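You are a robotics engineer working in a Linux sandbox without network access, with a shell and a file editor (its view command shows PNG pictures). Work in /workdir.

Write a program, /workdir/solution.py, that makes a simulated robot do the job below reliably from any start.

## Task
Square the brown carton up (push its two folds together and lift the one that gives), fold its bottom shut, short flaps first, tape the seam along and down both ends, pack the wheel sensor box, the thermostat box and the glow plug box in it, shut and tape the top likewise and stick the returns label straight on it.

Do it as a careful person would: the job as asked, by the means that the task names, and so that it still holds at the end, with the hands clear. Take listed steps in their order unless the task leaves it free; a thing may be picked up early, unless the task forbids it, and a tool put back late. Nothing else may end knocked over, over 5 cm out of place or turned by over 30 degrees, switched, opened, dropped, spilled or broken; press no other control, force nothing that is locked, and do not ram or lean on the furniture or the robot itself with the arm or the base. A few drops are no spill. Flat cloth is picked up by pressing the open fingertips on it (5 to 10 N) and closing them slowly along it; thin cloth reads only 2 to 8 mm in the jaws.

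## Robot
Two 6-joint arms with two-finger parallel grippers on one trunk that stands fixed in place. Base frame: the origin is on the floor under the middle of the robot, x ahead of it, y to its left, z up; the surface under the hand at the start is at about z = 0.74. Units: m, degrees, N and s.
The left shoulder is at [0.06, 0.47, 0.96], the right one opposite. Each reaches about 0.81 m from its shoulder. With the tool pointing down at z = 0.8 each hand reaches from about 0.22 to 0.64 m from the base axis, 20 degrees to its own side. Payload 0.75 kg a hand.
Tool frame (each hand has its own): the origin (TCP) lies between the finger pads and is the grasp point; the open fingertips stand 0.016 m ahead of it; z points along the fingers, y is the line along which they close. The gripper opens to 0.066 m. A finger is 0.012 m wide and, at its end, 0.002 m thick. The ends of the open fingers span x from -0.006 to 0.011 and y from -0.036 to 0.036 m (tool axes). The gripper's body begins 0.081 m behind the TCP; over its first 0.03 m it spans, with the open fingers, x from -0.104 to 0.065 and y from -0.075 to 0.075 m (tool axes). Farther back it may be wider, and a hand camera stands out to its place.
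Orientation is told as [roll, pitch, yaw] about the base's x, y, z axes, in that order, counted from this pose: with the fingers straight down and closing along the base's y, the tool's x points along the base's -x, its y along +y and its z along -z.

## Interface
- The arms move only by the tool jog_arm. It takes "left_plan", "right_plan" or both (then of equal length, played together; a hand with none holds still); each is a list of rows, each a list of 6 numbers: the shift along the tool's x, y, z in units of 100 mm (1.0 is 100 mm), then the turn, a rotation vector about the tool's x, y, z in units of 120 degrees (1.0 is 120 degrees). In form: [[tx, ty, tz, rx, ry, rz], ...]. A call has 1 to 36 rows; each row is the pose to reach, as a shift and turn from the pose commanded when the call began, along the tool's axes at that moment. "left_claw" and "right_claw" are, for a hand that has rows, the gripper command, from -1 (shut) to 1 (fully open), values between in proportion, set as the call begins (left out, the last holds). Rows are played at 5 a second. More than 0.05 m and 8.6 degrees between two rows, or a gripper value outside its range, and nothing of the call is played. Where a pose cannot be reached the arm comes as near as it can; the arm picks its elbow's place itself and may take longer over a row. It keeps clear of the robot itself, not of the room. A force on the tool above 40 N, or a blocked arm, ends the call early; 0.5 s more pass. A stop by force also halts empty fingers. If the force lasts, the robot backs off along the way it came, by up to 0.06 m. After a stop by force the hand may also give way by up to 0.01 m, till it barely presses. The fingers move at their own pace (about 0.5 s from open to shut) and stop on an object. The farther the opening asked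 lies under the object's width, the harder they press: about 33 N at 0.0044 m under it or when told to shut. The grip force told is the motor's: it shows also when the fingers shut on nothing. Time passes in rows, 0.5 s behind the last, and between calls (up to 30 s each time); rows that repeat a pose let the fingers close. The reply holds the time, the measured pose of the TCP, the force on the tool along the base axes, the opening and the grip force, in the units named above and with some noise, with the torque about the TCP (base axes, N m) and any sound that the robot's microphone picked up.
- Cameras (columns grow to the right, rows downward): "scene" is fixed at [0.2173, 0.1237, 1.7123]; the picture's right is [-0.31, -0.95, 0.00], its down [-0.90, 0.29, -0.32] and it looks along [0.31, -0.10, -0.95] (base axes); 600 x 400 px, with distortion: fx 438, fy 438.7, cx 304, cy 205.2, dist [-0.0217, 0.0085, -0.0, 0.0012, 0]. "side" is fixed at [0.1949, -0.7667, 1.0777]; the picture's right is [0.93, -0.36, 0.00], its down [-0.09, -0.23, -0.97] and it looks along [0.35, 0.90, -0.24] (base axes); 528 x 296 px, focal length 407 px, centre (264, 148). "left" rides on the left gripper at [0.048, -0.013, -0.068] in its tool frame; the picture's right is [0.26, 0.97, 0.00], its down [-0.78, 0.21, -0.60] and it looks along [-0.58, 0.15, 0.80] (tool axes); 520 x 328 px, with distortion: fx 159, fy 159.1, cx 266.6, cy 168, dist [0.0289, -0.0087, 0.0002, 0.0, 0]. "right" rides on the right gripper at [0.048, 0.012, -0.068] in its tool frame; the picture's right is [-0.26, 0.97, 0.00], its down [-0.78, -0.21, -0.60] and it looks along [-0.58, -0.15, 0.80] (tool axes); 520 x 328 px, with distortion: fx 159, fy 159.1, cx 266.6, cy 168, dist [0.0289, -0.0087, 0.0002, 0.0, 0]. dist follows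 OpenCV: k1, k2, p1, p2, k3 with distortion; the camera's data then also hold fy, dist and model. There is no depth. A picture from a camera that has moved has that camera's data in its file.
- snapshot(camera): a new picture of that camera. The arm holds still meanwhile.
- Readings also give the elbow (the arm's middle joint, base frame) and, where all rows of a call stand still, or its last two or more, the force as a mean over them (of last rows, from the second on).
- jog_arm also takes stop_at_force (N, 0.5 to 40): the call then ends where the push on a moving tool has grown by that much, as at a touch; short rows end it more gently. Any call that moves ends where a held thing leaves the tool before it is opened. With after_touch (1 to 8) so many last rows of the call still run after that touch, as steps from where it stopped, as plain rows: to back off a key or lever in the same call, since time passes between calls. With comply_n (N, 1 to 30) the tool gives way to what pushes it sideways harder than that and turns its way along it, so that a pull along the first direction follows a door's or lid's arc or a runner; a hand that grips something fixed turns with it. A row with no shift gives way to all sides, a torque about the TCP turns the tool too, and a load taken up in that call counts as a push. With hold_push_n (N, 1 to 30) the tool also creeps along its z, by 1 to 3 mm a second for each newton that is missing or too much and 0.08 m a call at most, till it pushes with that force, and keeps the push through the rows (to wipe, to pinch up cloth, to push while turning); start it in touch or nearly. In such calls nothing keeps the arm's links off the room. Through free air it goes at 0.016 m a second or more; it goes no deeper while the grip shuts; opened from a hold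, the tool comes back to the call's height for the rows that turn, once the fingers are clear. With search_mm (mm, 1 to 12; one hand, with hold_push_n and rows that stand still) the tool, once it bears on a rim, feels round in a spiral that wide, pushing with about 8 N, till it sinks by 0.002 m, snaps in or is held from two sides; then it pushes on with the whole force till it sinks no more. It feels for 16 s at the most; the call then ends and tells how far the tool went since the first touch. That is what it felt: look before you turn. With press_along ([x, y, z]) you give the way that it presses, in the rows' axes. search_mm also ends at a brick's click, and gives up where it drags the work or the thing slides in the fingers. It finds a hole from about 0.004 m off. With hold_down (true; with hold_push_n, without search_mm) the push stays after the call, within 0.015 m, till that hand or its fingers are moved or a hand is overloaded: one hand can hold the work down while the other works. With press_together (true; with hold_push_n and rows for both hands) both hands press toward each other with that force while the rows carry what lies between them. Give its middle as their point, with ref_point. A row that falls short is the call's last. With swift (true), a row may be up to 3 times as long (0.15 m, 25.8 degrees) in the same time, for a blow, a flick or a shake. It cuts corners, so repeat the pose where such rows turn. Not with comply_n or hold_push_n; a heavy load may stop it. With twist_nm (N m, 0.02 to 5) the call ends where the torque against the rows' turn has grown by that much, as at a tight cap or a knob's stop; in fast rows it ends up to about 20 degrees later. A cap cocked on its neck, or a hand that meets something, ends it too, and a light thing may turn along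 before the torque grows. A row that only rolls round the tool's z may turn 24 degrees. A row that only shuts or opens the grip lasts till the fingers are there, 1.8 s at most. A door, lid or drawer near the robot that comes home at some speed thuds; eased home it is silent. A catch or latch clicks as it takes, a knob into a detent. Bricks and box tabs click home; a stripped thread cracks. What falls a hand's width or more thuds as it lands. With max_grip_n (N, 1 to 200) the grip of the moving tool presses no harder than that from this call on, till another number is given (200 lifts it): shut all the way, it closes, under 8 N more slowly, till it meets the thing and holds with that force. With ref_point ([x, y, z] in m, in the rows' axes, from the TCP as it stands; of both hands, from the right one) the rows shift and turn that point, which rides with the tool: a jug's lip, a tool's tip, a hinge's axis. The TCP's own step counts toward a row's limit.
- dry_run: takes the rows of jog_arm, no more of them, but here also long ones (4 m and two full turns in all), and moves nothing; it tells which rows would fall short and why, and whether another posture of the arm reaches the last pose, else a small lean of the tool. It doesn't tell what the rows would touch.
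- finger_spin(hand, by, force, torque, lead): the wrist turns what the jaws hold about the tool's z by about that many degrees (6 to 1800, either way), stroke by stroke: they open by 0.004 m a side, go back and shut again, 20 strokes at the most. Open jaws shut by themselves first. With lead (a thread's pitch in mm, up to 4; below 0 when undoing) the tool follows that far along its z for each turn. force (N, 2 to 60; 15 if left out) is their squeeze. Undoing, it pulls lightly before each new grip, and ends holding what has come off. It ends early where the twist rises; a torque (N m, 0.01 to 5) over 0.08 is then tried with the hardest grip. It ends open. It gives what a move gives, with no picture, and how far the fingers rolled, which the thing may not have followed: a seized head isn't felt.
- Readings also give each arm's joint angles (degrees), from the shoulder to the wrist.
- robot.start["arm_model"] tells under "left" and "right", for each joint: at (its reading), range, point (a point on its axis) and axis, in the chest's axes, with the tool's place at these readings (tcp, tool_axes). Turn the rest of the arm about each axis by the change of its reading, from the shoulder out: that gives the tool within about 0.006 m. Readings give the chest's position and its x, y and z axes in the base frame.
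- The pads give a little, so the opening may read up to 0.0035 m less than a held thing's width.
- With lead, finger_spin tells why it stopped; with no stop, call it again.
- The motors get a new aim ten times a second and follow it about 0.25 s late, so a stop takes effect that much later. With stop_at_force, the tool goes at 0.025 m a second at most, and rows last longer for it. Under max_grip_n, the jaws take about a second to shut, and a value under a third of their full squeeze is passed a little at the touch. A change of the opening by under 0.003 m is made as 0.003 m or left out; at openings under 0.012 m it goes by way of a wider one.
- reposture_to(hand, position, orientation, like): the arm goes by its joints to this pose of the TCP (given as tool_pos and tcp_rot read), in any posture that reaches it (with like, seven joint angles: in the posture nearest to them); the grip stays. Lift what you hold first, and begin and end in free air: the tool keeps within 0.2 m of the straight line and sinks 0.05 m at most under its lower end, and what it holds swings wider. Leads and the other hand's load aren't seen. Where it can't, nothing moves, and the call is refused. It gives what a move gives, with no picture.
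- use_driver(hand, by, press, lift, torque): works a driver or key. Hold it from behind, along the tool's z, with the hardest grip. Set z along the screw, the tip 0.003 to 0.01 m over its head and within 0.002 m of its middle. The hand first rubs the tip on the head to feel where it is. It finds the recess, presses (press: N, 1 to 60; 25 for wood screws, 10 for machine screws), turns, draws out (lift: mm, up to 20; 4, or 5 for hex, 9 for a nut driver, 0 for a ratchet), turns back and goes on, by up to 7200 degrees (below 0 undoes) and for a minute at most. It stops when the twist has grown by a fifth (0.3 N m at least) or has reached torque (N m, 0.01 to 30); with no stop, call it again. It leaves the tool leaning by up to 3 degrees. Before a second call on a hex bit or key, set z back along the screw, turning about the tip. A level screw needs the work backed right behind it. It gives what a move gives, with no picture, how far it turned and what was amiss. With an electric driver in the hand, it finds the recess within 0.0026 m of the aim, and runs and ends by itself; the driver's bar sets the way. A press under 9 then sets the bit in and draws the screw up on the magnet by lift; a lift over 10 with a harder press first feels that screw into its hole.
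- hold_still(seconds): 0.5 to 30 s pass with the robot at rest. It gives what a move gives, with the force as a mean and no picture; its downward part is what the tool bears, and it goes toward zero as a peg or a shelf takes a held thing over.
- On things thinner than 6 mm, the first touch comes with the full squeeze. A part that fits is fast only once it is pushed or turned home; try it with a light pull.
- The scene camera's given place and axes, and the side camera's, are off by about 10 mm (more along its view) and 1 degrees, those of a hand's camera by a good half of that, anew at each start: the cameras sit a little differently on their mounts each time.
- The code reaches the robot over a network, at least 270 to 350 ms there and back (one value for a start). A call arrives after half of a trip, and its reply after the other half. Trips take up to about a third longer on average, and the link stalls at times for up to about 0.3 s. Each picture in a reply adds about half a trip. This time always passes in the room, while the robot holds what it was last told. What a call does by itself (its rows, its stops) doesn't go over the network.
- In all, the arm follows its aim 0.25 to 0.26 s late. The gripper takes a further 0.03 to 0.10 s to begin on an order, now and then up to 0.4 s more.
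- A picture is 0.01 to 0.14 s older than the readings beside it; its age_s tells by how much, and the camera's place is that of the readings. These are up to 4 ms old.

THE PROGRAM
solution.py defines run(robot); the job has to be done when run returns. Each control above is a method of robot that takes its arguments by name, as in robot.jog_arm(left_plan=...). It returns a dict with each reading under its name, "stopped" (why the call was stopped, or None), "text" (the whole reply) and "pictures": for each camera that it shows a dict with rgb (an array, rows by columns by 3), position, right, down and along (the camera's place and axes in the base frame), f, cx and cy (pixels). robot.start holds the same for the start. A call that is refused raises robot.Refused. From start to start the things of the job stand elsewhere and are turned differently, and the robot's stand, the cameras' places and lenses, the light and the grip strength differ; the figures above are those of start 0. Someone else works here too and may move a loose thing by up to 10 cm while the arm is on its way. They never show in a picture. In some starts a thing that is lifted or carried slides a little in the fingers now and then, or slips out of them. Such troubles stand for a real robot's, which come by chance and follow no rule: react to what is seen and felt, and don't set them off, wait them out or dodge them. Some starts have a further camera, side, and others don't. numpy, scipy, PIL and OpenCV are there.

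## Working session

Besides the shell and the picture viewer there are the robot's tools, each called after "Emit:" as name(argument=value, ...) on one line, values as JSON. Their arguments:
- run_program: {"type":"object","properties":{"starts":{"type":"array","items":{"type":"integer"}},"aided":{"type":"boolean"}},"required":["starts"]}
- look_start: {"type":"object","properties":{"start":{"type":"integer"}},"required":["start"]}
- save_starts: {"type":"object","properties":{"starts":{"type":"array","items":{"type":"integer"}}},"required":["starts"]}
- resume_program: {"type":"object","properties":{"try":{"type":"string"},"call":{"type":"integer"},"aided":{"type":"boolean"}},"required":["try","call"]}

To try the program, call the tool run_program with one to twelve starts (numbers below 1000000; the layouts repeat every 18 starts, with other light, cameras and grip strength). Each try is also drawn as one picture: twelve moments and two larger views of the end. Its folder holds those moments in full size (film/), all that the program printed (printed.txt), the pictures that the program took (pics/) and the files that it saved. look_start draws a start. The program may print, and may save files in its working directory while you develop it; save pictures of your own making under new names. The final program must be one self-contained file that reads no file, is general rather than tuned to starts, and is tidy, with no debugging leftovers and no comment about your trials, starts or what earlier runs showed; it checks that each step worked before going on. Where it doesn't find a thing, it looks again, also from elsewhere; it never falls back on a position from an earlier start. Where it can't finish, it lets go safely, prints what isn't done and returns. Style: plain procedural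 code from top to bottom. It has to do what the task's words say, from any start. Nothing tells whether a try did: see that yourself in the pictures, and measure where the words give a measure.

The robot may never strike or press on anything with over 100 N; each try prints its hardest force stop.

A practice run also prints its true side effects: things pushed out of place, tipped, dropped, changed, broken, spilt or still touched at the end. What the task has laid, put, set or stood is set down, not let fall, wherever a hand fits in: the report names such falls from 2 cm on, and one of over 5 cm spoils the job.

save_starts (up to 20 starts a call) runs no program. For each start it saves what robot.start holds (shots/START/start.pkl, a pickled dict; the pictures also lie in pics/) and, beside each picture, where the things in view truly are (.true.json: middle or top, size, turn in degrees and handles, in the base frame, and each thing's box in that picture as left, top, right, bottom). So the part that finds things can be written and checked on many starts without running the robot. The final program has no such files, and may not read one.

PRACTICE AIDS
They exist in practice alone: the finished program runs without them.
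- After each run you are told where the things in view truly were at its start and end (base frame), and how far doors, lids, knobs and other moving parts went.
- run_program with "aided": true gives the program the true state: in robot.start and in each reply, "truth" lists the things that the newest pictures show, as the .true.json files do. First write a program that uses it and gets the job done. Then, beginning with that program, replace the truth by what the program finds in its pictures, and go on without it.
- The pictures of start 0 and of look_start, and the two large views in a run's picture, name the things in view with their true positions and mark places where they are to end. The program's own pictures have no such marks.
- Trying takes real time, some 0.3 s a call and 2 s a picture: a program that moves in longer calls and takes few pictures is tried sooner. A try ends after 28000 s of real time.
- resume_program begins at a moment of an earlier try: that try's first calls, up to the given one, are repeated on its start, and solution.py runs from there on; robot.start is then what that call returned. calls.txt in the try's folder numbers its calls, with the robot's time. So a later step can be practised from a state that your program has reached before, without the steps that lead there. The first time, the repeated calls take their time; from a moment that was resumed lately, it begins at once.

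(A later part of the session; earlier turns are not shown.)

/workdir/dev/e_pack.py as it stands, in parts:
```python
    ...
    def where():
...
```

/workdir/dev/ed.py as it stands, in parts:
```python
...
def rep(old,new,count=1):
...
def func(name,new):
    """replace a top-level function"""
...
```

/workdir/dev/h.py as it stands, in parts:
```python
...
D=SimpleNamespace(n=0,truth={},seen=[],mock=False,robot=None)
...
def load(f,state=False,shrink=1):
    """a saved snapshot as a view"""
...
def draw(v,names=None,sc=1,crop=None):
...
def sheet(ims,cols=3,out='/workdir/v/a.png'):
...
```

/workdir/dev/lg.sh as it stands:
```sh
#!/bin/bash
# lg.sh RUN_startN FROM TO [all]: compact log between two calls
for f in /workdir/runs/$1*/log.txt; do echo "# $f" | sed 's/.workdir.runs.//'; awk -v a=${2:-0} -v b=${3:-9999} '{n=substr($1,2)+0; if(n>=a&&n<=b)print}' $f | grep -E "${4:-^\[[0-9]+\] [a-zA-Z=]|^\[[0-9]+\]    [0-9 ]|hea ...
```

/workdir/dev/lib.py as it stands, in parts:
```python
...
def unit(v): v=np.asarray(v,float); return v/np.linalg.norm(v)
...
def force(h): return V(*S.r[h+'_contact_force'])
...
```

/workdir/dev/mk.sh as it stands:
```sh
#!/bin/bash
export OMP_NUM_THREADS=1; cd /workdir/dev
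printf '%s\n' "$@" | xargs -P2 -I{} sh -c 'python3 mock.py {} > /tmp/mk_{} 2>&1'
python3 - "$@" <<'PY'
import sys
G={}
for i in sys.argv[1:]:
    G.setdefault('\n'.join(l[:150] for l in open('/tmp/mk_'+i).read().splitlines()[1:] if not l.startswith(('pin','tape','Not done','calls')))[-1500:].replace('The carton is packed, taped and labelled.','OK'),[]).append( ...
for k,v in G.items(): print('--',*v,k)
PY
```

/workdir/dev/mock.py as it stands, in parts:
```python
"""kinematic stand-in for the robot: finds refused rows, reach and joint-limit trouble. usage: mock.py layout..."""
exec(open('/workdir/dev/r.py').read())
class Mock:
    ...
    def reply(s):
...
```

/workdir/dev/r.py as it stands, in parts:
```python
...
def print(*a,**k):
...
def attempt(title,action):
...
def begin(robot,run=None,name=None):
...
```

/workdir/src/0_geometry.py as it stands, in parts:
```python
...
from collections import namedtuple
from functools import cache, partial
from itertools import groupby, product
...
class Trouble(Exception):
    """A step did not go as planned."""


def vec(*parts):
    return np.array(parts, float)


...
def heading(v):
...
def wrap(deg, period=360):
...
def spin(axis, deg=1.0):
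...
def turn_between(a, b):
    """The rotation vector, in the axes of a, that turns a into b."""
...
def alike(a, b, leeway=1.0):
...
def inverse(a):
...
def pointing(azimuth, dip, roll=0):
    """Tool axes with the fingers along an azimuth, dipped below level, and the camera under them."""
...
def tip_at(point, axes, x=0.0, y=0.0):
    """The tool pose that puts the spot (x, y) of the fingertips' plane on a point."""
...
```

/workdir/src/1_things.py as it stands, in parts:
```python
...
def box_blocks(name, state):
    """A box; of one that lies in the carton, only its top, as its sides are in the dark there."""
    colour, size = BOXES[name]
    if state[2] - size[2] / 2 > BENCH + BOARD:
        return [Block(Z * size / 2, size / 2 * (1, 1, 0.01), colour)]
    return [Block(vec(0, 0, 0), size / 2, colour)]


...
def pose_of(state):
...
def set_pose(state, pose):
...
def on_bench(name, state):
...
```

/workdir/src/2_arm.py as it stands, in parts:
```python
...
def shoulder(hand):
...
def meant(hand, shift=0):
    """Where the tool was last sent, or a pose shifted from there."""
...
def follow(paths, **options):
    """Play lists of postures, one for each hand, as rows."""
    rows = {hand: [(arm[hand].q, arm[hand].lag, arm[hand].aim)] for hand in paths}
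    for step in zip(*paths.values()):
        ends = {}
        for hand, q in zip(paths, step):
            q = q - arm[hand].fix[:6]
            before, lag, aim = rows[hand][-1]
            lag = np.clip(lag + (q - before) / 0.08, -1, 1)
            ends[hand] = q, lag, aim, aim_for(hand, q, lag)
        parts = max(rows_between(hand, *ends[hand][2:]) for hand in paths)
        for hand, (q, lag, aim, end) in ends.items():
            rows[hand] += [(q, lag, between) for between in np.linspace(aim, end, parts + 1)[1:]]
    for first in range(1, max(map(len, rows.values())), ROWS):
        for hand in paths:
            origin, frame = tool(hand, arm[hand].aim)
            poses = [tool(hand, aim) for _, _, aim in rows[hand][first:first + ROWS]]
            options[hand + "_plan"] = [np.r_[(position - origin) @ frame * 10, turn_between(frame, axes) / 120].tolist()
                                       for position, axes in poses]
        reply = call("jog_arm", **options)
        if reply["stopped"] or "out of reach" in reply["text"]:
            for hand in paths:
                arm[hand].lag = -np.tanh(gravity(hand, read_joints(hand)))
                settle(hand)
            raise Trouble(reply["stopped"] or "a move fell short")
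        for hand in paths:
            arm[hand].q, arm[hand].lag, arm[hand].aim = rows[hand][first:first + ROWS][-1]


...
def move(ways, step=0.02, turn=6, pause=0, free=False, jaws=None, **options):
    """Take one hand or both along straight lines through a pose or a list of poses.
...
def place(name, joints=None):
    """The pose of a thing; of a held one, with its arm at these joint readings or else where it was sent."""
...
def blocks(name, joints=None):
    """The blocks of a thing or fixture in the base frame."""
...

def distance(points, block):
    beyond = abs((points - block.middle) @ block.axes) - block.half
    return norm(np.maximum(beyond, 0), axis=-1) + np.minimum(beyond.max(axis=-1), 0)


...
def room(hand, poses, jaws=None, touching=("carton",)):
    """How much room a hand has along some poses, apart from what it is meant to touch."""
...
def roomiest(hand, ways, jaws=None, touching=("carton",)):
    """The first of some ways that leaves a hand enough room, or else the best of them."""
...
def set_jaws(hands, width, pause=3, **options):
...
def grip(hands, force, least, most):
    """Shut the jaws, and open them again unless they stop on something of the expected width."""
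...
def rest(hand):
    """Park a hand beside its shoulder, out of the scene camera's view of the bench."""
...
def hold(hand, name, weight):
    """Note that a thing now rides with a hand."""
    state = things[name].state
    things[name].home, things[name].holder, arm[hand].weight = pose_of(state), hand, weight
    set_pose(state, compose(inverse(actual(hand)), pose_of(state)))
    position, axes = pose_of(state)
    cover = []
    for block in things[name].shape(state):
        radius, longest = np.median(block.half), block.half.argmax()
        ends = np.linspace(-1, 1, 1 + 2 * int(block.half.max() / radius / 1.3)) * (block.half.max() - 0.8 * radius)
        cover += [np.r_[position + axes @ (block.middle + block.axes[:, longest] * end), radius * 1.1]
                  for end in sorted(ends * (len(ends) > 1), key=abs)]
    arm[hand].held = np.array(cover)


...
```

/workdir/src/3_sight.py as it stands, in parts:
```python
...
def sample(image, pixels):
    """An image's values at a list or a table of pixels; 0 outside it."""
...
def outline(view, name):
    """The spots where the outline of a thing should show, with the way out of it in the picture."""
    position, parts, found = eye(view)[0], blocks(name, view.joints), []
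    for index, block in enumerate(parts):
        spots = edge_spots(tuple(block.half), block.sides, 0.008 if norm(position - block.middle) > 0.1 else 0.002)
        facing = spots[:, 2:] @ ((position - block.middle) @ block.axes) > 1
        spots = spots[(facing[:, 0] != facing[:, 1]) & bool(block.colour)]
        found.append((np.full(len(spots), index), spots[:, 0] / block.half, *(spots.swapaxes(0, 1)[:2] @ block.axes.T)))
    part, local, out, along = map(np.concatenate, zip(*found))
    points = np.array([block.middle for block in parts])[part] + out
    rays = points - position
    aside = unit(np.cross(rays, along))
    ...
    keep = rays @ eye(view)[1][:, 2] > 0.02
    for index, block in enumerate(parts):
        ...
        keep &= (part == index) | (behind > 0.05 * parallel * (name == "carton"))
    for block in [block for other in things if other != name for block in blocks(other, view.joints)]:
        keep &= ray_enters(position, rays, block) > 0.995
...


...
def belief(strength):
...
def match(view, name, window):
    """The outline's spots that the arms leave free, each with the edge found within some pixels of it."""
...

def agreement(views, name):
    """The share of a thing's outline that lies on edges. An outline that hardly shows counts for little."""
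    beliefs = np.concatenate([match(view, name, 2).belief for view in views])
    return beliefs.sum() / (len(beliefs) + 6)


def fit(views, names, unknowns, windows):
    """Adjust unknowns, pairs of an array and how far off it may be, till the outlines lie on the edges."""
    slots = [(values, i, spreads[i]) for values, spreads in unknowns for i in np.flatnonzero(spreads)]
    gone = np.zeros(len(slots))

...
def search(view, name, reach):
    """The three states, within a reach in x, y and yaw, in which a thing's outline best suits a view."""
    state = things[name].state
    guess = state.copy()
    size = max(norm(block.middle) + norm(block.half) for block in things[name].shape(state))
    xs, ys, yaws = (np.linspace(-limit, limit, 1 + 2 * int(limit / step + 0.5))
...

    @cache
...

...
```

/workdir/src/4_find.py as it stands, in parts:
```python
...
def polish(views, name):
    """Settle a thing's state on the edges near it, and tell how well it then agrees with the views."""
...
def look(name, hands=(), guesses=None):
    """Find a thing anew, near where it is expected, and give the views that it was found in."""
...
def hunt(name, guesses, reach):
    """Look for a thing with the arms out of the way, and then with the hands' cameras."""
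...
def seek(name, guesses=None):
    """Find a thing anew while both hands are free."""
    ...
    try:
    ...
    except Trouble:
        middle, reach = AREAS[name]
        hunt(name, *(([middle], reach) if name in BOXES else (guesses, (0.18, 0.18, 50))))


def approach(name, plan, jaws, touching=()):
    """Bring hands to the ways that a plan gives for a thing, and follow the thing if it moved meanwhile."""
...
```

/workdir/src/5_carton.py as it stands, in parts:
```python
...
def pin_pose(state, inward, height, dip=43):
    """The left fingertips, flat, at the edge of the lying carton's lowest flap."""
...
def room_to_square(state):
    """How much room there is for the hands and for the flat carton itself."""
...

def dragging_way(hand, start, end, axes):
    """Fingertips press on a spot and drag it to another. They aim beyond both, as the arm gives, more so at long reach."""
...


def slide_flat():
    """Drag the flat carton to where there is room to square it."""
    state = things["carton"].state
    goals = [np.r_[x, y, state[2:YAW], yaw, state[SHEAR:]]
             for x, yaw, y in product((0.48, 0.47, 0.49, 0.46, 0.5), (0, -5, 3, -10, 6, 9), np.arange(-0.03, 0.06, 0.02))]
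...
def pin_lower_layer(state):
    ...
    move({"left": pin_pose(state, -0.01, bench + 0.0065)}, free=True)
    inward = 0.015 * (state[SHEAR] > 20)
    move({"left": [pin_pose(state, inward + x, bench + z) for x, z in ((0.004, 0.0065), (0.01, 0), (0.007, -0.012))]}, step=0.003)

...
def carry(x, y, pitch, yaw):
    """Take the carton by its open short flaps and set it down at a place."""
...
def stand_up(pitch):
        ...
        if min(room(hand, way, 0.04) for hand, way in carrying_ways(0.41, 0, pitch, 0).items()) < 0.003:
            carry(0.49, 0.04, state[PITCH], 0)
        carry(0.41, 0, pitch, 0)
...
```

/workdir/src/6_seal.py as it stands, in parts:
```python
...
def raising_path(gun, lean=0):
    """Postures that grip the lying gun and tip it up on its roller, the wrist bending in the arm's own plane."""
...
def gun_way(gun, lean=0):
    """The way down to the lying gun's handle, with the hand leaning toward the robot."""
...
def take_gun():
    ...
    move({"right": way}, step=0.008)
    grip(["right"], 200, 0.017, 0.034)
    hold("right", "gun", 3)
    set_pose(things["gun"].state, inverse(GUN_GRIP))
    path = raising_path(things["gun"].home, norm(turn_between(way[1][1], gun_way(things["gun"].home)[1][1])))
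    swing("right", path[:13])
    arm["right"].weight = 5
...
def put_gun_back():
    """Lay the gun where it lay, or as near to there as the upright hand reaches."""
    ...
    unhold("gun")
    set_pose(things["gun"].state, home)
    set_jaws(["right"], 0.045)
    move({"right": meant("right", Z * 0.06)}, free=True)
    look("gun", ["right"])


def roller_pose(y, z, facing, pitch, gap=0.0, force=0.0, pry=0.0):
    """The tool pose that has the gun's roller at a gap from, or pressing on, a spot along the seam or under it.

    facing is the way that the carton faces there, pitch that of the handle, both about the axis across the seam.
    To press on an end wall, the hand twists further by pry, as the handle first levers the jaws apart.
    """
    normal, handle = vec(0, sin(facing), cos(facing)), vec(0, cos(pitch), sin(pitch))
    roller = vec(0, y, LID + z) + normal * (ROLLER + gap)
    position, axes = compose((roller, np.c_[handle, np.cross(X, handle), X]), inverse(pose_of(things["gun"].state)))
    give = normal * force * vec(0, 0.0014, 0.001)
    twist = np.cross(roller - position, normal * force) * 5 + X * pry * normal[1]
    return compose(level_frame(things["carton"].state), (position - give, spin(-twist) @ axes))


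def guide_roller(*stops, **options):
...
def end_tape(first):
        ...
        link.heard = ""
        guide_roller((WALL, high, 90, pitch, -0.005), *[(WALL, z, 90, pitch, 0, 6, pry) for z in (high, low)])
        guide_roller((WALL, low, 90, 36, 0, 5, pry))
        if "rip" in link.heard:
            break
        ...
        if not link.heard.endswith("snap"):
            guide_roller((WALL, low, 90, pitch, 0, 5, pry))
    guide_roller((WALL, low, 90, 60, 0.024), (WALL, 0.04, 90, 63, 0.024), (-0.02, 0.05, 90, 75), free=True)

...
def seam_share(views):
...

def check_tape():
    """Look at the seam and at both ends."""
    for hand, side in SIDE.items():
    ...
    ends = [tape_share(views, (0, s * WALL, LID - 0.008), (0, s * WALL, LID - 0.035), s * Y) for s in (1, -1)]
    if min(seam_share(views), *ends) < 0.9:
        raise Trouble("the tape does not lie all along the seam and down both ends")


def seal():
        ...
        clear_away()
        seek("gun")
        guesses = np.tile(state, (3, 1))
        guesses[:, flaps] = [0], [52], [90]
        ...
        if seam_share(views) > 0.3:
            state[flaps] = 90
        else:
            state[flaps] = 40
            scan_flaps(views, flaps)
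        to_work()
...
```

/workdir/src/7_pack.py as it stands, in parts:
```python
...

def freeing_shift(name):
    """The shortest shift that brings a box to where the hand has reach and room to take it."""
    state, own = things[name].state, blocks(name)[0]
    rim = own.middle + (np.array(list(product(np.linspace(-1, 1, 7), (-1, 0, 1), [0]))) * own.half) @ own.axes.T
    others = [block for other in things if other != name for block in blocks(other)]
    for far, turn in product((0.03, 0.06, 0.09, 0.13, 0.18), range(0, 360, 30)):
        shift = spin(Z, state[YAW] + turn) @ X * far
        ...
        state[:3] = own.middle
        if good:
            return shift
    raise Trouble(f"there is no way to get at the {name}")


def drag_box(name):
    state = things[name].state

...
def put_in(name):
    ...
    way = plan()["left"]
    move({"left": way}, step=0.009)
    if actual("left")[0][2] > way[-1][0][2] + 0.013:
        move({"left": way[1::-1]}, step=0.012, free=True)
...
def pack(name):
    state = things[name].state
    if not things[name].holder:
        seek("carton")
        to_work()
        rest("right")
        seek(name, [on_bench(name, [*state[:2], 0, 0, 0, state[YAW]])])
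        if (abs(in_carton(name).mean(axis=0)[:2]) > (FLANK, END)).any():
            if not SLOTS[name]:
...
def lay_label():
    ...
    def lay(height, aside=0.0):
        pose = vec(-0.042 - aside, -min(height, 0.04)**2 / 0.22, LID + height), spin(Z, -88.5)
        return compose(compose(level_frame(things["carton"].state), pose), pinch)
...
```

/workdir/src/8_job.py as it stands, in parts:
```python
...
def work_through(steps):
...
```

```bash
cd /workdir && cat > /tmp/a.py <<'E'
exec(open('/workdir/dev/h.py').read())
ims=[]
for run,n in (('099_start268',141),('097_start231',141),('097_start231',125),('098_start248',120),('098_start251',125),('097_start229',141)):
    fs_=[glob.glob(f'/workdir/runs/{run}/s{k:03d}_*.png')[0] for k in (n-2,n-1,n)]
    views=[load(f,True) for f in fs_]
    sc=polish(views,'carton');L=[]
    for v in views:
        m=match(v,'carton',2)
        Ls=[sample(v.lab,m.pixels+m.normals*r)[:,0] for r in(-2,2)]
        br=[sample(v.shows['brown'],m.pixels+m.normals*r) for r in(-1.5,2)]
        dark=np.maximum(*Ls)<12
        L.append(f'{v.camera[0]} n={len(m.belief)} b={m.belief.mean():.2f} dark={dark.mean():.2f}:{m.belief[dark].mean() if dark.any() else 0:.2f} notbrown={(br[0]<.5).mean():.2f}')
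    print(run,n,f'{sc:.2f}',*L,sep=' | ')
    if len(ims)<6: ims+=[draw(v,['carton'],1.0) for v in views]
sheet(ims,3)
E
python3 /tmp/a.py
```

```text
099_start268 | 141 | 0.53 | s n=242 b=0.56 dark=0.21:0.24 notbrown=0.25 | l n=108 b=0.40 dark=0.55:0.20 notbrown=0.41 | r n=121 b=0.59 dark=0.32:0.10 notbrown=0.36
097_start231 | 141 | 0.57 | s n=257 b=0.63 dark=0.19:0.26 notbrown=0.19 | l n=128 b=0.48 dark=0.42:0.18 notbrown=0.36 | r n=108 b=0.55 dark=0.36:0.14 notbrown=0.39
097_start231 | 125 | 0.58 | s n=214 b=0.69 dark=0.21:0.31 notbrown=0.14 | l n=139 b=0.60 dark=0.31:0.21 notbrown=0.20 | r n=101 b=0.36 dark=0.60:0.17 notbrown=0.58
098_start248 | 120 | 0.58 | s n=232 b=0.71 dark=0.14:0.29 notbrown=0.08 | l n=119 b=0.39 dark=0.65:0.23 notbrown=0.52 | r n=130 b=0.56 dark=0.37:0.33 notbrown=0.32
098_start251 | 125 | 0.62 | s n=219 b=0.68 dark=0.27:0.62 notbrown=0.00 | l n=157 b=0.61 dark=0.29:0.30 notbrown=0.18 | r n=127 b=0.55 dark=0.54:0.34 notbrown=0.35
097_start229 | 141 | 0.60 | s n=198 b=0.58 dark=0.38:0.32 notbrown=0.32 | l n=156 b=0.63 dark=0.37:0.26 notbrown=0.22 | r n=145 b=0.62 dark=0.28:0.25 notbrown=0.27
```

View /workdir/v/a.png

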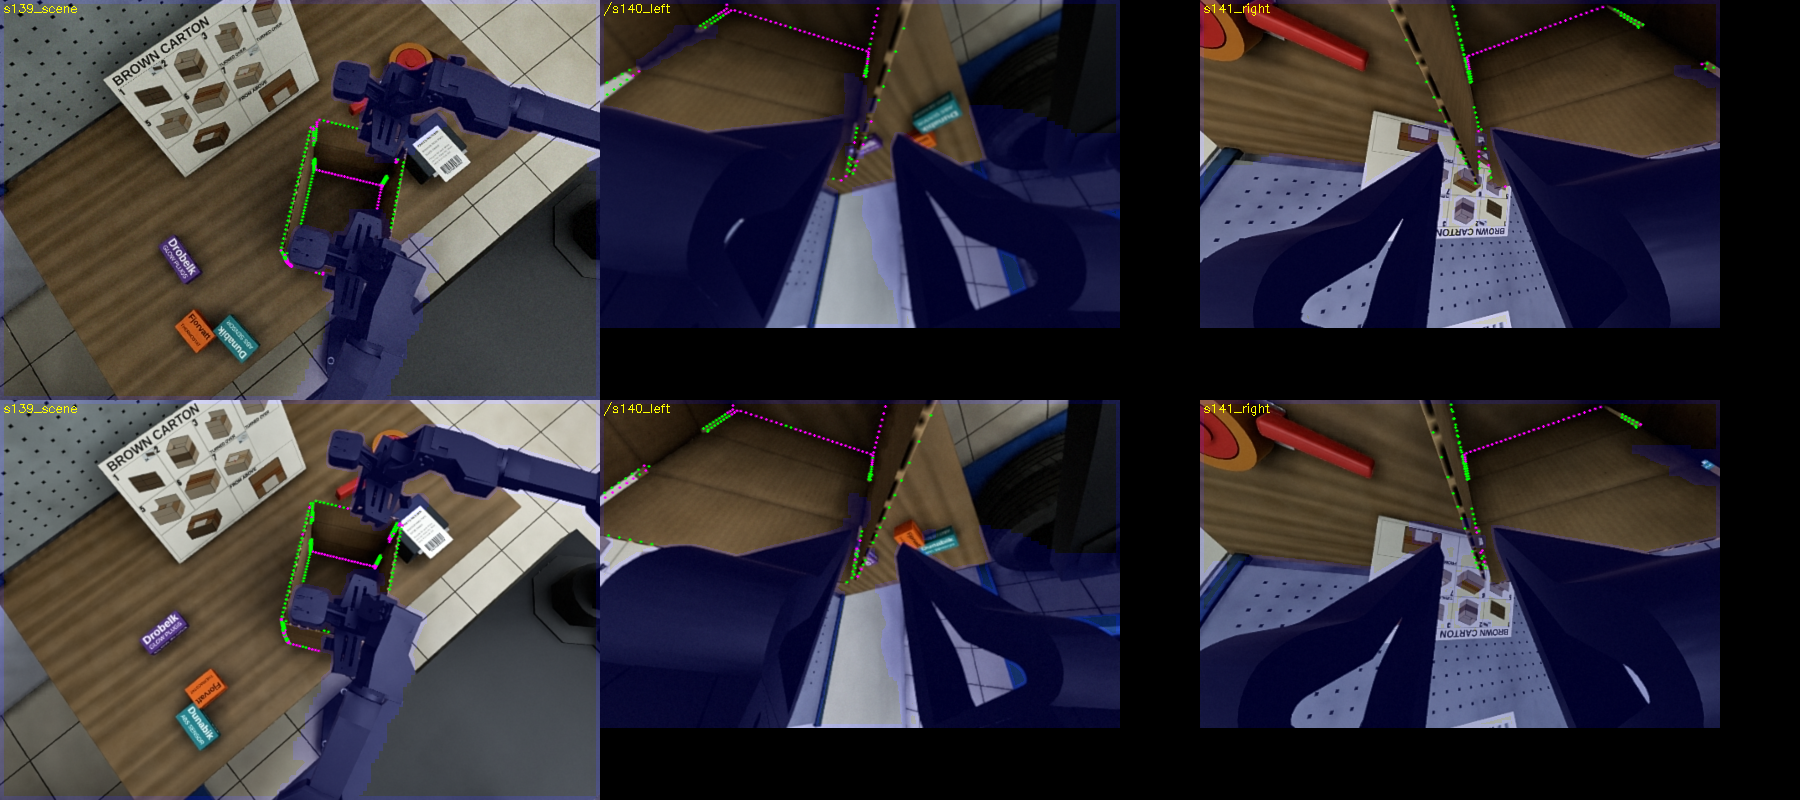

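```bash
cd /workdir && cat > /tmp/e.py <<'E'
import sys;sys.path.insert(0,'/workdir/dev')
from ed import *
func('agreement','''
def agreement(views, name):
    """The share of a thing's outline that lies on edges. Card in deep shade counts for little, and so does a mere glimpse."""
    found, sought = 0, 6
    for view in views:
        spots = match(view, name, 2)
        weights = np.where((spots.colours == "brown") & (sample(view.lab, spots.pixels)[:, 0] < 12), 0.35, 1)
        found, sought = found + weights @ spots.belief, sought + weights.sum()
    return found / sought
''')
rep('''    inward = 0.015 * (state[SHEAR] > 20)
    move({"left": [pin_pose(state, inward + x, bench + z) for x, z in ((0.004, 0.0065), (0.01, 0), (0.007, -0.012))]}, step=0.003)''',
'''    inward, sink = 0.015 * (state[SHEAR] > 20), 0.046 * norm((meant("left")[0] - shoulder("left"))[:2])**2 - 0.003
    move({"left": [pin_pose(state, inward + x, bench + z) for x, z in ((0.004, 0.0065), (0.01, 0), (0.007, -sink))]}, step=0.003)''')
rep('''    slide_flat()
    ways = approach("carton", lambda''','''    slide_flat()
    if state[SHEAR] > 70 and room_to_square(state) < -0.003:
        carry(*LYING)
    ways = approach("carton", lambda''')
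rep('''            carry(0.49, 0.04, state[PITCH], 0)''','''            carry(0.49, 0.04, state[PITCH], 0)''')
rep('carry(*LYING)','carry(0.49, 0.05, 90, 0)')
rep('spin(Z, -88.5)','spin(Z, -89.3)')
E
python3 /tmp/e.py; cat > /tmp/a.py <<'E'
exec(open('/workdir/dev/h.py').read())
for run,n in (('099_start268',141),('097_start231',141),('097_start231',125),('098_start248',120),('098_start251',125),('097_start229',141),('099_start268',82)):
    fs_=[glob.glob(f'/workdir/runs/{run}/s{k:03d}_*.png')[0] for k in (n-2,n-1,n)]
    views=[load(f,True) for f in fs_];S=things['carton'].state;s0=S.copy()
    sc=polish(views,'carton');good=S.copy();W=[]
    for vs in (views,views[:1]):
      w=[]
      for p in (90,180,360):
        g=on_bench('carton',[*s0[:4],p,*s0[5:]])
        if p==360: g[7:11]=90;g=on_bench('carton',g)
        S[:]=g
        for st in search(views[0],'carton',(.11,.11,30)):
            S[:]=st;a=polish(vs,'carton')
            if norm(S[:3]-good[:3])>.012: w.append(a)
      S[:]=good;W.append(f'{agreement(vs,"carton"):.2f} wrong {max(w):.2f}')
    print(run,n,*W)
E
python3 /tmp/a.py
```

```text
099_start268 141 0.59 wrong 0.44 0.59 wrong 0.65
097_start231 141 0.64 wrong 0.43 0.66 wrong 0.70
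097_start231 125 0.69 wrong 0.60 0.74 wrong 0.69
098_start248 120 0.66 wrong 0.51 0.73 wrong 0.60
098_start251 125 0.67 wrong 0.47 0.67 wrong 0.63
097_start229 141 0.69 wrong 0.42 0.64 wrong 0.55
099_start268 82 0.31 wrong 0.57 0.43 wrong 0.74
```

```bash
cd /workdir && sed -i 's/\[:, 0\] < 12), 0.35, 1)/[:, 0] < 12), 0.15, 1)/' src/3_sight.py && sed -i 's/(90,180,360)/(90,180)/' /tmp/a.py && python3 /tmp/a.py; for r in 254 267; do dev/lg.sh 099_start$r 0 999 "get down|inside|in hand glow"; done; cat dev/putin.py | head -20
```

```text
099_start268 141 0.62 wrong 0.47 0.60 wrong 0.51
097_start231 141 0.67 wrong 0.43 0.68 wrong 0.54
097_start231 125 0.74 wrong 0.64 0.77 wrong 0.65
098_start248 120 0.69 wrong 0.44 0.75 wrong 0.56
098_start251 125 0.70 wrong 0.42 0.68 wrong 0.57
097_start229 141 0.74 wrong 0.31 0.68 wrong 0.45
099_start268 82 0.31 wrong 0.56 0.43 wrong 0.74
# 099_start254/log.txt
[309] . pack:193>look_inside:92>set_jaws:362 lF=(10,-12,2) o=65.9
[310] . pack:193>look_inside:92>travel:355>swing:181 lF=(6,-10,2) o=65.9
[312] inside (-37,5)/(-37,3,-0) 
[332] . pack:193>look_inside:92>travel:355>swing:181 lF=(8,-11,1) o=64.6
[334] inside (-38,4)/(-38,3,-0) (37,1)/(38,1,-0) (-12,9)
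[337] . pack:189>spread_boxes:120>look_inside:92>travel:355>swing:181 lF=(8,-12,2) o=64.6
[339] inside (-38,4)/(-38,3,-0) (36,1)/(38,1,-0) (-12,8)
[340] . pack:189>spread_boxes:128>work_inside:111>set_jaws:362 lF=(5,-8,-0) o=0.0
[341] . pack:189>spread_boxes:128>work_inside:111>travel:355>swing:181 lF=(-1,0,-5) o=0.0
[342] . pack:189>spread_boxes:128>work_inside:112 lF=(2,-1,5) o=0.0
[343] . pack:189>spread_boxes:128>work_inside:113 lF=(6,-11,-5) o=0.0
[344] . pack:189>spread_boxes:128>work_inside:113 lF=(8,-12,-4) o=0.0
[345] . pack:189>spread_boxes:128>work_inside:114 lF=(7,-12,1) o=0.0
[346] . pack:189>spread_boxes:128>work_inside:115>look_inside:92>set_jaws:362 lF=(8,-12,2) o=65.6
[347] . pack:189>spread_boxes:128>work_inside:115>look_inside:92>travel:355>swing:181 lF=(0,-2,3) o=65.6
[349] inside (-59,-1)/(-59,-1,-0) (54,-3)/(56,-3,-1) (-32,26)
[366] in hand glow plug (1,0,-2) (0,0,0) true-est (3,3,1) yaw -0 tilt 1
[372] Trouble while packing the glow plug: the glow plug box does not get down to the carton's floor.
[377] in hand glow plug (0,0,-1) (0,1,0) true-est (3,3,0) yaw -0 tilt 2
[381] . pack:193>look_inside:92>set_jaws:362 lF=(3,-5,-0) o=65.9
[382] . pack:193>look_inside:92>travel:355>swing:181 lF=(2,-3,-1) o=65.9
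[384] inside (-53,-2)/(-55,-1,-0) (49,-4)/(51,-3,-1) (-3,-1)/(-2,-0,-0) (-26,21)
# 099_start267/log.txt
[315] . pack:193>look_inside:92>set_jaws:362 lF=(4,-5,-1) o=65.9
[316] . pack:193>look_inside:92>travel:355>swing:181 lF=(10,-13,2) o=65.9
[318] inside (-35,7)/(-37,8,-0) 
[338] . pack:193>look_inside:92>travel:355>swing:181 lF=(-7,10,-3) o=64.9
[340] inside (-40,7)/(-42,8,-0) (40,3)/(39,4,-1) (-13,11)
[343] . pack:189>spread_boxes:120>look_inside:92>travel:355>swing:181 lF=(9,-12,3) o=64.9
[345] inside (-40,7)/(-42,8,-0) (40,3)/(39,4,-1) (-13,12)
[346] . pack:189>spread_boxes:128>work_inside:111>set_jaws:362 lF=(5,-7,-1) o=0.0
[347] . pack:189>spread_boxes:128>work_inside:111>travel:355>swing:181 lF=(7,-9,1) o=0.0
[348] . pack:189>spread_boxes:128>work_inside:112 lF=(0,-3,5) o=0.0
[349] . pack:189>spread_boxes:128>work_inside:113 lF=(-6,7,2) o=0.0
[350] . pack:189>spread_boxes:128>work_inside:113 lF=(10,-13,-4) o=0.0
[351] . pack:189>spread_boxes:128>work_inside:114 lF=(9,-11,2) o=0.0
[352] . pack:189>spread_boxes:128>work_inside:115>look_inside:92>set_jaws:362 lF=(5,-6,-2) o=65.7
[353] . pack:189>spread_boxes:128>work_inside:115>look_inside:92>travel:355>swing:181 lF=(-2,2,1) o=65.7
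[355] inside (-57,3)/(-59,4,-0) (55,5)/(55,6,-1) (-31,24)
[366] in hand glow plug (-2,-0,5) (0,2,-0) true-est (-14,-7,2) yaw -1 tilt 0
[372] Trouble while packing the glow plug: the glow plug box does not get down to the carton's floor.
[377] in hand glow plug (-0,-0,-0) (0,1,0) true-est (-14,-8,2) yaw -1 tilt 1
[383] Trouble while packing the glow plug: the glow plug box does not get down to the carton's floor.
[388] in hand glow plug (0,-0,-0) (0,-1,0) true-est (-14,-7,2) yaw -1 tilt 3
[392] . pack:193>look_inside:92>set_jaws:362 lF=(7,-7,-1) o=65.9
[393] . pack:193>look_inside:92>travel:355>swing:181 lF=(10,-13,3) o=65.9
[395] inside (-52,0)/(-55,1,-0) (55,5)/(53,5,-2) (0,-1)/(-2,-1,-0) (-25,27)
exec(open('/workdir/dev/h.py').read())
for d in sorted(sum((glob.glob(f'/workdir/runs/{r}*/calls.pkl') for r in sys.argv[1:]),[])):
    f=open(d,'rb');prev=None
    while f.peek(1):
        n,name,st,k,r=pickle.load(f)
        g=glob.glob(d[:-9]+f's{n-1:03d}_left.pkl')
        if st.split('>')[-1].startswith('put_in') and g:
            restore(pickle.load(open(g[0],'rb')));link.now.update(r)
            nm=[t for t in things if things[t].holder][0]
            C=level_frame(things['carton'].state);p=compose(inverse(C),actual('left'))
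            b=compose(p,pose_of(things[nm].state))
            print(d.split('/')[-2][-3:],n,nm[:3],'tcp',fmt(p[0]),'box',fmt(b[0]),'rail',*[fmt(p[0]+p[1]@V(0,s*.07,-.081)) for s in (1,-1)],'F',fmt(r['left_contact_force']@C[1],1),'hand',fmt(things[nm].state[:3]),fmt(wrap(things[nm].state[3:6],180),1))
```

```bash
cd /workdir && python3 dev/putin.py 098 099 | grep glo | cut -c1-150; R=runs/099_start254; ls $R/s36[4-9]*png $R/s37[0-2]*png | tr '\n' ' '
```

```text
235 340 glo tcp (-2,1,-3) box (-4,1,-20) rail (69,29,72) (-71,29,74) F (1,-4,1) hand (5,-1,16) (0,-20,0)
237 372 glo tcp (-4,3,-2) box (-5,1,-17) rail (67,31,74) (-73,31,74) F (1,0,3) hand (3,-1,15) (0,-20,0)
239 343 glo tcp (-2,0,-3) box (-3,1,-19) rail (68,28,73) (-72,28,73) F (-2,-2,5) hand (6,-1,15) (-0,-20,0)
240 331 glo tcp (-6,-1,-0) box (-6,-2,-15) rail (64,27,76) (-76,27,76) F (1,-2,6) hand (4,-0,14) (0,-20,0)
241 330 glo tcp (-2,-6,3) box (-1,-9,-14) rail (68,25,78) (-72,26,78) F (0,-1,2) hand (4,1,17) (0,-20,-0)
242 340 glo tcp (-4,1,0) box (-3,0,-15) rail (66,27,77) (-74,28,76) F (2,-2,4) hand (4,1,15) (0,-20,-1)
244 357 glo tcp (-1,-4,-2) box (-2,-2,-17) rail (68,25,75) (-72,24,74) F (-1,-3,3) hand (7,-1,14) (-0,-20,0)
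245 413 glo tcp (-4,2,-1) box (-4,-1,-17) rail (67,29,75) (-73,29,75) F (1,-3,2) hand (3,-0,15) (-0,-20,0)
248 346 glo tcp (-1,-2,-3) box (-3,-1,-18) rail (68,28,73) (-72,27,71) F (-1,-3,6) hand (6,-3,13) (-0,-20,0)
251 353 glo tcp (-4,3,8) box (-2,1,-7) rail (67,29,84) (-73,29,85) F (0,-2,8) hand (3,2,15) (0,-20,0)
209 364 glo tcp (-2,3,-3) box (-3,0,-20) rail (68,31,72) (-72,31,73) F (-1,1,3) hand (3,-1,16) (-0,-20,0)
254 367 glo tcp (3,-7,9) box (1,-6,-3) rail (71,23,86) (-69,22,83) F (-0,1,14) hand (6,-3,11) (-1,-20,0)
254 378 glo tcp (-3,-4,-5) box (-5,-1,-16) rail (66,23,73) (-74,22,71) F (-0,-2,5) hand (6,-2,9) (-1,-20,0)
255 341 glo tcp (-5,-1,4) box (-6,-1,-12) rail (65,24,80) (-75,23,82) F (0,-3,1) hand (5,-0,15) (0,-20,0)
256 346 glo tcp (-3,4,-4) box (-4,3,-21) rail (67,30,72) (-73,31,72) F (0,2,4) hand (5,-1,16) (-0,-20,0)
258 341 glo tcp (-3,-0,-5) box (-3,-2,-18) rail (66,26,72) (-74,27,71) F (1,-4,6) hand (3,-0,14) (-0,-20,-0)
265 349 glo tcp (-0,2,3) box (-2,1,-14) rail (70,33,78) (-70,32,79) F (-1,-2,6) hand (6,-2,16) (0,20,0)
266 342 glo tcp (-3,1,-1) box (-5,-0,-16) rail (66,29,76) (-74,30,74) F (0,4,6) hand (4,-2,14) (-0,-20,0)
267 367 glo tcp (-8,-2,10) box (-5,-1,-1) rail (62,25,86) (-78,26,87) F (0,1,11) hand (4,3,10) (0,-20,-0)
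267 378 glo tcp (-8,-1,10) box (-6,-4,-5) rail (62,24,87) (-78,26,87) F (0,15,13) hand (2,3,15) (0,-18,-0)
267 389 glo tcp (-2,2,-1) box (1,-2,-15) rail (68,27,76) (-72,27,76) F (2,-3,6) hand (2,3,15) (0,-17,-0)
268 400 glo tcp (-2,-0,-2) box (-4,-0,-19) rail (68,27,74) (-72,27,74) F (0,-3,2) hand (6,-2,16) (-0,-20,0)
runs/099_start254/s364_scene.png runs/099_start254/s365_left.png runs/099_start254/s366_left.png runs/099_start254/s369_scene.png runs/099_start254/s370_left.png runs/099_start254/s371_right.png runs/099_start254/s372_side.png 
```

```bash
cd /workdir && cat > /tmp/e.py <<'E'
import sys;sys.path.insert(0,'/workdir/dev')
from ed import *
rep('from functools import','from contextlib import suppress\nfrom functools import')
rep('''    """A step did not go as planned."""
''','''    """A step did not go as planned."""


class Bump(Trouble):
    """A move was stopped by force."""
''')
rep('''            raise Trouble(reply["stopped"] or "a move fell short")''',
'''            reason = reply["stopped"] or "a move fell short"
            raise (Bump if "force" in reason else Trouble)(reason)''')
rep('''        guide_roller((WALL, high, 90, pitch, -0.005), *[(WALL, z, 90, pitch, 0, 6, pry) for z in (high, low)])
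        guide_roller((WALL, low, 90, 36, 0, 5, pry))
''','''        with suppress(Bump):
            guide_roller((WALL, high, 90, pitch, -0.005), *[(WALL, z, 90, pitch, 0, 6, pry) for z in (high, low)])
            guide_roller((WALL, low, 90, 36, 0, 5, pry))
''')
rep('''            guide_roller((WALL, low, 90, pitch, 0, 5, pry))
    guide''','''            with suppress(Bump):
                guide_roller((WALL, low, 90, pitch, 0, 5, pry))
    guide''')
rep('''    things[name].home, things[name].holder, arm[hand].weight = pose_of(state), hand, weight''',
'''    things[name].home, things[name].holder, arm[hand].weight = things[name].home or pose_of(state), hand, weight''')
rep('''    grip(["right"], 200, 0.017, 0.034)
    hold("right", "gun", 3)
    set_pose(things["gun"].state, inverse(GUN_GRIP))
    path = raising_path(things["gun"].home, norm(turn_between(way[1][1], gun_way(things["gun"].home)[1][1])))
''','''    path = raising_path(place("gun"), norm(turn_between(way[1][1], gun_way(place("gun"))[1][1])))
    grip(["right"], 200, 0.017, 0.034)
    hold("right", "gun", 3)
    set_pose(things["gun"].state, inverse(GUN_GRIP))
''')
rep('''    set_pose(things["gun"].state, home)
    set_jaws(["right"], 0.045)
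    move({"right": meant("right", Z * 0.06)}, free=True)
    look("gun", ["right"])
''','''    set_pose(things["gun"].state, home)
    things["gun"].home = None
    set_jaws(["right"], 0.045)
    move({"right": meant("right", Z * 0.06)}, free=True)
    look("gun", ["right"])


def find_gun():
    """Find the gun anew. If it has slipped from the hand near its place, drag it back there by its hub."""
    def stroke():
        here, there = (position + axes @ vec(0.1025, 0.06, -0.026) for position, axes in (place("gun"), home))
        return here, there - here, wrap(heading(home[1][:, 0]) - state[YAW])

    state, home = things["gun"].state, things["gun"].home
    seek("gun", [np.r_[state[:YAW], state[YAW] + turn] for turn in range(0, 360, 60 if home else 360)])
    for _ in range(3):
        if home and norm(stroke()[1]) < 0.15 and not alike(place("gun"), home, 1.5):
            drag("gun", "right", 0.05, stroke)
            look("gun", ["right"])
''')
func('dragging_way','''
def dragging_way(hand, start, end, axes, turn=0):
    """Fingertips press on a spot and drag it to another. They aim beyond both, as the arm gives, more so at long reach."""
    sink = Z * np.interp(norm((start - shoulder(hand))[:2]), (0.27, 0.55), (0.006, 0.012))
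    beyond = end + (end - start) * 0.01 / max(norm(end - start), 0.008)
    spots = [start + Z * 0.05, start - sink, beyond - sink, end - sink / 3, end + Z * 0.05]
    return [tip_at(spot, spin(Z, turn * (k > 1)) @ axes, x=0.006) for k, spot in enumerate(spots)]


def drag(name, hand, jaws, stroke):
    """Drag a thing with one hand. stroke gives the spot to press on, its shift and its turn."""
    def plan():
        spot, shift, turn = stroke()
        leans = product(heading(spot - shoulder(hand)) - turn / 2 + vec(0, 30, -30), (60, 80, 50, 40))
        return {hand: roomiest(hand, [dragging_way(hand, spot, spot + shift, pointing(*lean), turn) for lean in leans], jaws, [name])}

    move(approach(name, plan, jaws), step=0.008, free=True)
    _, shift, turn = stroke()
    things[name].state += np.r_[shift, 0, 0, turn]
''')
rep('''def freeing_shift(name):
    """The shortest shift that brings''','''def freeing_stroke(name):
    """The shortest drag that brings''')
rep('''        if good:
            return shift
''','''        if good:
            return own.middle + Z * own.half[2] - unit(shift) * 0.006, shift, 0
''')
rep('''    others = [block for other in things if other != name for block in blocks(other)]
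    for far''','''    others = blocks_around(name)
    for far''')
rep('''    for block in [block for other in things if other != name for block in blocks(other, view.joints)]:''','''    for block in blocks_around(name, view.joints):''')
rep('''def distance(points, block):''','''def blocks_around(name, joints=None):
    return [block for other in things if other != name for block in blocks(other, joints)]


def distance(points, block):''')
func('drag_box','''
def tipping_stroke(name):
    """The drag that tips a box from its side or end onto its face, to where there is more room."""
    middle, axes = place(name)
    out = max(axes[:, 2], -axes[:, 2],
              key=lambda out: min(distance(middle + out * 0.05, block) for block in [TRUNK, *blocks_around(name)]))
    return middle + Z * (middle[2] - BENCH) + out * (BOXES[name][1][2] / 2 - 0.01), out * 0.05, 0


def find_box(name):
    """Find a box anew, and tip it flat if it has slipped from the hand and does not lie so."""
    state = things[name].state
    turns = ((0, 0), (90, 0), (0, 90)) if job.failures else ((0, 0),)
    for _ in range(4):
        seek(name, [on_bench(name, [*state[:2], 0, *turn, state[YAW]]) for turn in turns])
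        if not state[3:YAW].any():
            return
        drag(name, "left", 0.015, partial(tipping_stroke, name))
        rest("left")
    raise Trouble(f"the {name} does not lie flat")
''')
rep('            drag_box(name)\n','            drag(name, "left", 0.015, partial(freeing_stroke, name))\n')
rep('''    state = things[name].state
    if not things[name].holder:
        seek("carton")''','''    if not things[name].holder:
        seek("carton")''')
rep('''        seek(name, [on_bench(name, [*state[:2], 0, 0, 0, state[YAW]])])
''','''        find_box(name)
''')
rep('''    if state[2] - size[2] / 2 > BENCH + BOARD:''','''    if state[2] - size[2] / 2 > BENCH + BOARD and not state[3:YAW].any():''')
rep('''        middle, reach = AREAS[name]
        hunt(name, *(([middle], reach) if name in BOXES else (guesses, (0.18, 0.18, 50))))''',
'''        middle, reach = AREAS[name]
        if name in BOXES:
            hunt(name, [np.r_[middle[:2], guess[2:]] for guess in guesses], reach)
        else:
            hunt(name, guesses, (0.18, 0.18, 50))''')
rep('''    move({"left": way}, step=0.009)
    if actual''','''    move({"left": way[:-1]}, step=0.009, free=not side)
    move({"left": way[-1]}, step=0.009)
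    if actual''')
rep('''def check_tape():
    """Look at the seam and at both ends."""''','''def well_taped():
    """Look whether tape lies all along the seam and down both ends."""''')
rep('''    if min(seam_share(views), *ends) < 0.9:
        raise Trouble("the tape does not lie all along the seam and down both ends")
''','''    return min(seam_share(views), *ends) >= 0.9
''')
rep('''        seek("gun")
''','''        find_gun()
''')
rep('''            state[flaps] = 90
        else:''','''            state[flaps] = 90
            if not things["gun"].home and well_taped():
                return
        else:''')
rep('''    check_tape()''','''    if not well_taped():
        raise Trouble("the tape does not lie all along the seam and down both ends")''')
E
python3 /tmp/e.py && time dev/mk.sh 0 3
```

```text
-- 0 3 OK
real	0m43.986s
user	1m25.189s
sys	0m0.896s
```

```bash
cd /workdir && cat > /tmp/e.py <<'E'
import sys;sys.path.insert(0,'/workdir/dev')
from ed import *
rep('''    for _ in range(3):
        if home and norm(stroke()[1]) < 0.15 and not alike(place("gun"), home, 1.5):
            drag("gun", "right", 0.05, stroke)
''','''    for _ in range(4):
        if not home or alike(place("gun"), home, 1.5):
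            things["gun"].home = None
        elif norm(stroke()[1]) < 0.15:
            drag("gun", "right", 0.05, stroke)
''')
E
python3 /tmp/e.py; dev/lg.sh 099_start261 60 140 | head -24; cat >> dev/r.py <<'E'
def retry(robot,run,name,first,last=None):
    """go on after a trouble"""
    begin(robot,run,name);D.step=first;attempt('backing off',back_off)
    for job.failures in (1,2,3):
        if attempt(*STEPS[first]): return work_through(STEPS[first+1:last or first+1])
        attempt('backing off',back_off)
E
cat > solution.py <<'E'
exec(open('/workdir/dev/r.py').read())
def run(robot):
    t=robot.start['time_s']
    if t>1300: retry(robot,'099_start268','t478',11)
    elif t>1000:
        begin(robot,'099_start258','t411');link.heard='rip';low=-TAIL;pry=7.2
        for pitch in (43, 50, 57, 64, 71):
            if not link.heard.endswith("snap"):
                with suppress(Bump):
                    guide_roller((WALL, low, 90, pitch, 0, 5, pry))
        guide_roller((WALL, low, 90, 60, 0.024), (WALL, 0.04, 90, 63, 0.024), (-0.02, 0.05, 90, 75), free=True)
        move({"left": meant("left", Z * 0.04)}, free=True);put_gun_back();print('The tape',well_taped())
    elif t>700: retry(robot,'099_start264','t294',6)
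E
```

```text
# 099_start261/log.txt
[61] carton s 0.88 (483,30,747) 0 90 1 2 | true (480,30,747) 0 90 1 2
[61] glow plug s 0.84 (608,275,754) -32 | true-est (-4,-1,0) yaw -1 tilt 0
[68] carton slr 0.87 (483,31,747) 0 90 1 2 | true (480,30,747) 0 90 1 2
[82] carton slr FAIL (482,116,829) 0 90 1 90 | true (459,106,857) 5 100 2 85 0/2/1/0 ?/0/-1/1
[82] carton lsr FAIL (482,116,829) 0 90 1 90 | true (459,106,857) 5 100 2 85 0/2/1/0 ?/0/-1/1
[82] carton rsl FAIL (482,116,829) 0 90 1 90 | true (459,106,857) 5 100 2 85 0/2/1/0 ?/0/-1/1
[82] raised at square_up:122>look:59
[82] == cp t82 t=219
[86] state (482,116,829) 0 90 1 90 | true (459,102,857) 5 100 2 83 0/2/1/1 ?/0/-1/1
[86] Trouble while squaring the carton: the carton is not seen where it should be.
[89] carton s 0.85 (459,113,828) 0 90 -7 83 0/2/0/1 0/1/0/0 | true (456,117,828) 0 90 -7 80 0/1/1/1 ?/0/-1/1
[89] glow plug s 0.75 (613,289,754) -24 | true-est (-4,-2,0) yaw -0 tilt 0
[89] NO POSTURE left -0.0044462742398944655
[89] 2 (297,114,761) (67,32,131,-134,34,-107) trunk -0.004
[89] raised at square_up:108>approach:119
[89] == cp t89 t=241
[93] state (459,113,828) 0 90 -7 83 0/2/0/1 0/1/0/0 | true (456,117,828) 0 90 -7 80 0/1/1/1 ?/0/-1/1
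[93] Trouble while squaring the carton: the left hand has no room or reach for its work.
[95] carton s 0.86 (459,114,828) 0 90 -7 82 0/3/0/1 1/1/0/0 | true (456,117,828) 0 90 -7 80 0/1/1/1 ?/0/-1/1
[95] NO POSTURE left -0.0042597982142756965
[95] 2 (297,115,761) (67,32,131,-134,34,-107) trunk -0.004
[95] raised at square_up:108>approach:119
[95] == cp t95 t=253
```

Emit:
resume_program(try="099_start268", call=478, aided=true)

```text
start 268: the program ran to its end; ended at 1571 s after 101 calls; force stops 0; side effects: none; picture: runs/103_start268/film.png
truly, at the start (base frame, m): wheel sensor box middle [0.377, 0.229, 0.758], turned 0.0 degrees; brown carton inside top [0.435, 0.065, 0.828], turned -90.0 degrees; thermostat box middle [0.437, 0.324, 0.76], turned -152.0 degrees; glow plug box middle [0.59, 0.281, 0.754], turned -174.0 degrees; returns label middle [0.405, -0.33, 0.815], turned -90.0 degrees; brown carton left bottom flap middle [0.39, 0.1, 0.749], turned to 0.0 degrees (shut 90.0, open 0.0); brown carton back bottom flap middle [0.386, -0.105, 0.752], turned to 0.0 degrees (shut 90.0, open 0.0); brown carton front bottom flap middle [0.386, 0.065, 0.742], turned to 0.0 degrees (shut 90.0, open 0.0); brown carton left wall middle [0.48, 0.1, 0.749], turned to 2.0 degrees (shut 90.0, open 0.0); brown carton back wall middle [0.48, -0.105, 0.752], turned to 178.0 degrees (shut 90.0, open 0.0); brown carton left top flap middle [0.57, 0.1, 0.749], turned to 0.0 degrees (shut 90.0, open 0.0); brown carton front top flap middle [0.574, 0.065, 0.742], turned to 0.0 degrees (shut 90.0, open 0.0); brown carton back top flap middle [0.574, -0.105, 0.752], turned to 0.0 degrees (shut 90.0, open 0.0); label feeder middle [0.431, -0.33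, 0.777], turned -90.0 degrees; brown carton right top flap middle [0.57, -0.14, 0.745], turned to -0.0 degrees (shut 90.0, open 0.0)
truly, at the end (base frame, m): brown carton middle [0.515, 0.009, 0.792], turned -56.0 degrees; wheel sensor box middle [0.403, -0.076, 0.765], turned -56.0 degrees; brown carton inside top [0.443, -0.04, 0.748], turned -56.0 degrees; thermostat box middle [0.486, -0.008, 0.765], turned 126.0 degrees; glow plug box middle [0.444, -0.045, 0.761], turned 124.0 degrees; returns label middle [0.405, -0.33, 0.815], turned -90.0 degrees; brown carton left wall middle [0.376, 0.058, 0.792], turned to 87.8 degrees (shut 90.0, open 0.0); brown carton right wall middle [0.514, -0.143, 0.792], turned to 87.8 degrees (shut 90.0, open 0.0); brown carton right top flap middle [0.488, -0.108, 0.839], turned to 90.0 degrees (shut 90.0, open 0.0); brown carton left top flap middle [0.402, 0.024, 0.837], turned to 92.8 degrees (shut 90.0, open 0.0); brown carton left bottom flap middle [0.402, 0.023, 0.745], turned to 89.7 degrees (shut 90.0, open 0.0); brown carton back top flap middle [0.411, -0.07, 0.843], turned to 90.2 degrees (shut 90.0, open 0.0); brown carton front top flap middle [0.479, -0.015, 0.843], turned to 90.2 degrees (shut 90.0, open 0.0); brown carton back wall middle [0.375, -0.094, 0.792], turned to 92.2 degrees (shut 90.0, open 0.0); brown carton back bottom flap middle [0.411, -0.07, 0.742], turned to 90.0 degrees (shut 90.0, open 0.0); brown carton front bottom flap middle [0.479, -0.015, 0.742], turned to 90.0 degrees (shut 90.0, open 0.0)
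truly, parts that move: brown carton left bottom flap turns from 90 (shut) to 0 (open) degrees: 0 at the start, -1.3 to 151.6 on the way, 89.7 at the end; brown carton back bottom flap turns from 90 (shut) to 0 (open) degrees: 0 at the start, -1.4 to 90.3 on the way, 90 at the end; brown carton front bottom flap turns from 90 (shut) to 0 (open) degrees: 0 at the start, -4.5 to 90.3 on the way, 90 at the end; brown carton left wall turns from 90 (shut) to 0 (open) degrees: 2 at the start, 2 to 135 on the way, 87.8 at the end; brown carton back wall turns from 90 (shut) to 0 (open) degrees: 178 at the start, 45 to 178 on the way, 92.2 at the end; brown carton left top flap turns from 90 (shut) to 0 (open) degrees: 0 at the start, -0.6 to 152.5 on the way, 92.8 at the end; brown carton front top flap turns from 90 (shut) to 0 (open) degrees: 0 at the start, -0.9 to 90.3 on the way, 90.2 at the end; brown carton back top flap turns from 90 (shut) to 0 (open) degrees: 0 at the start, -3.2 to 90.3 on the way, 90.2 at the end
[579] The carton is packed, taped and labelled.
```

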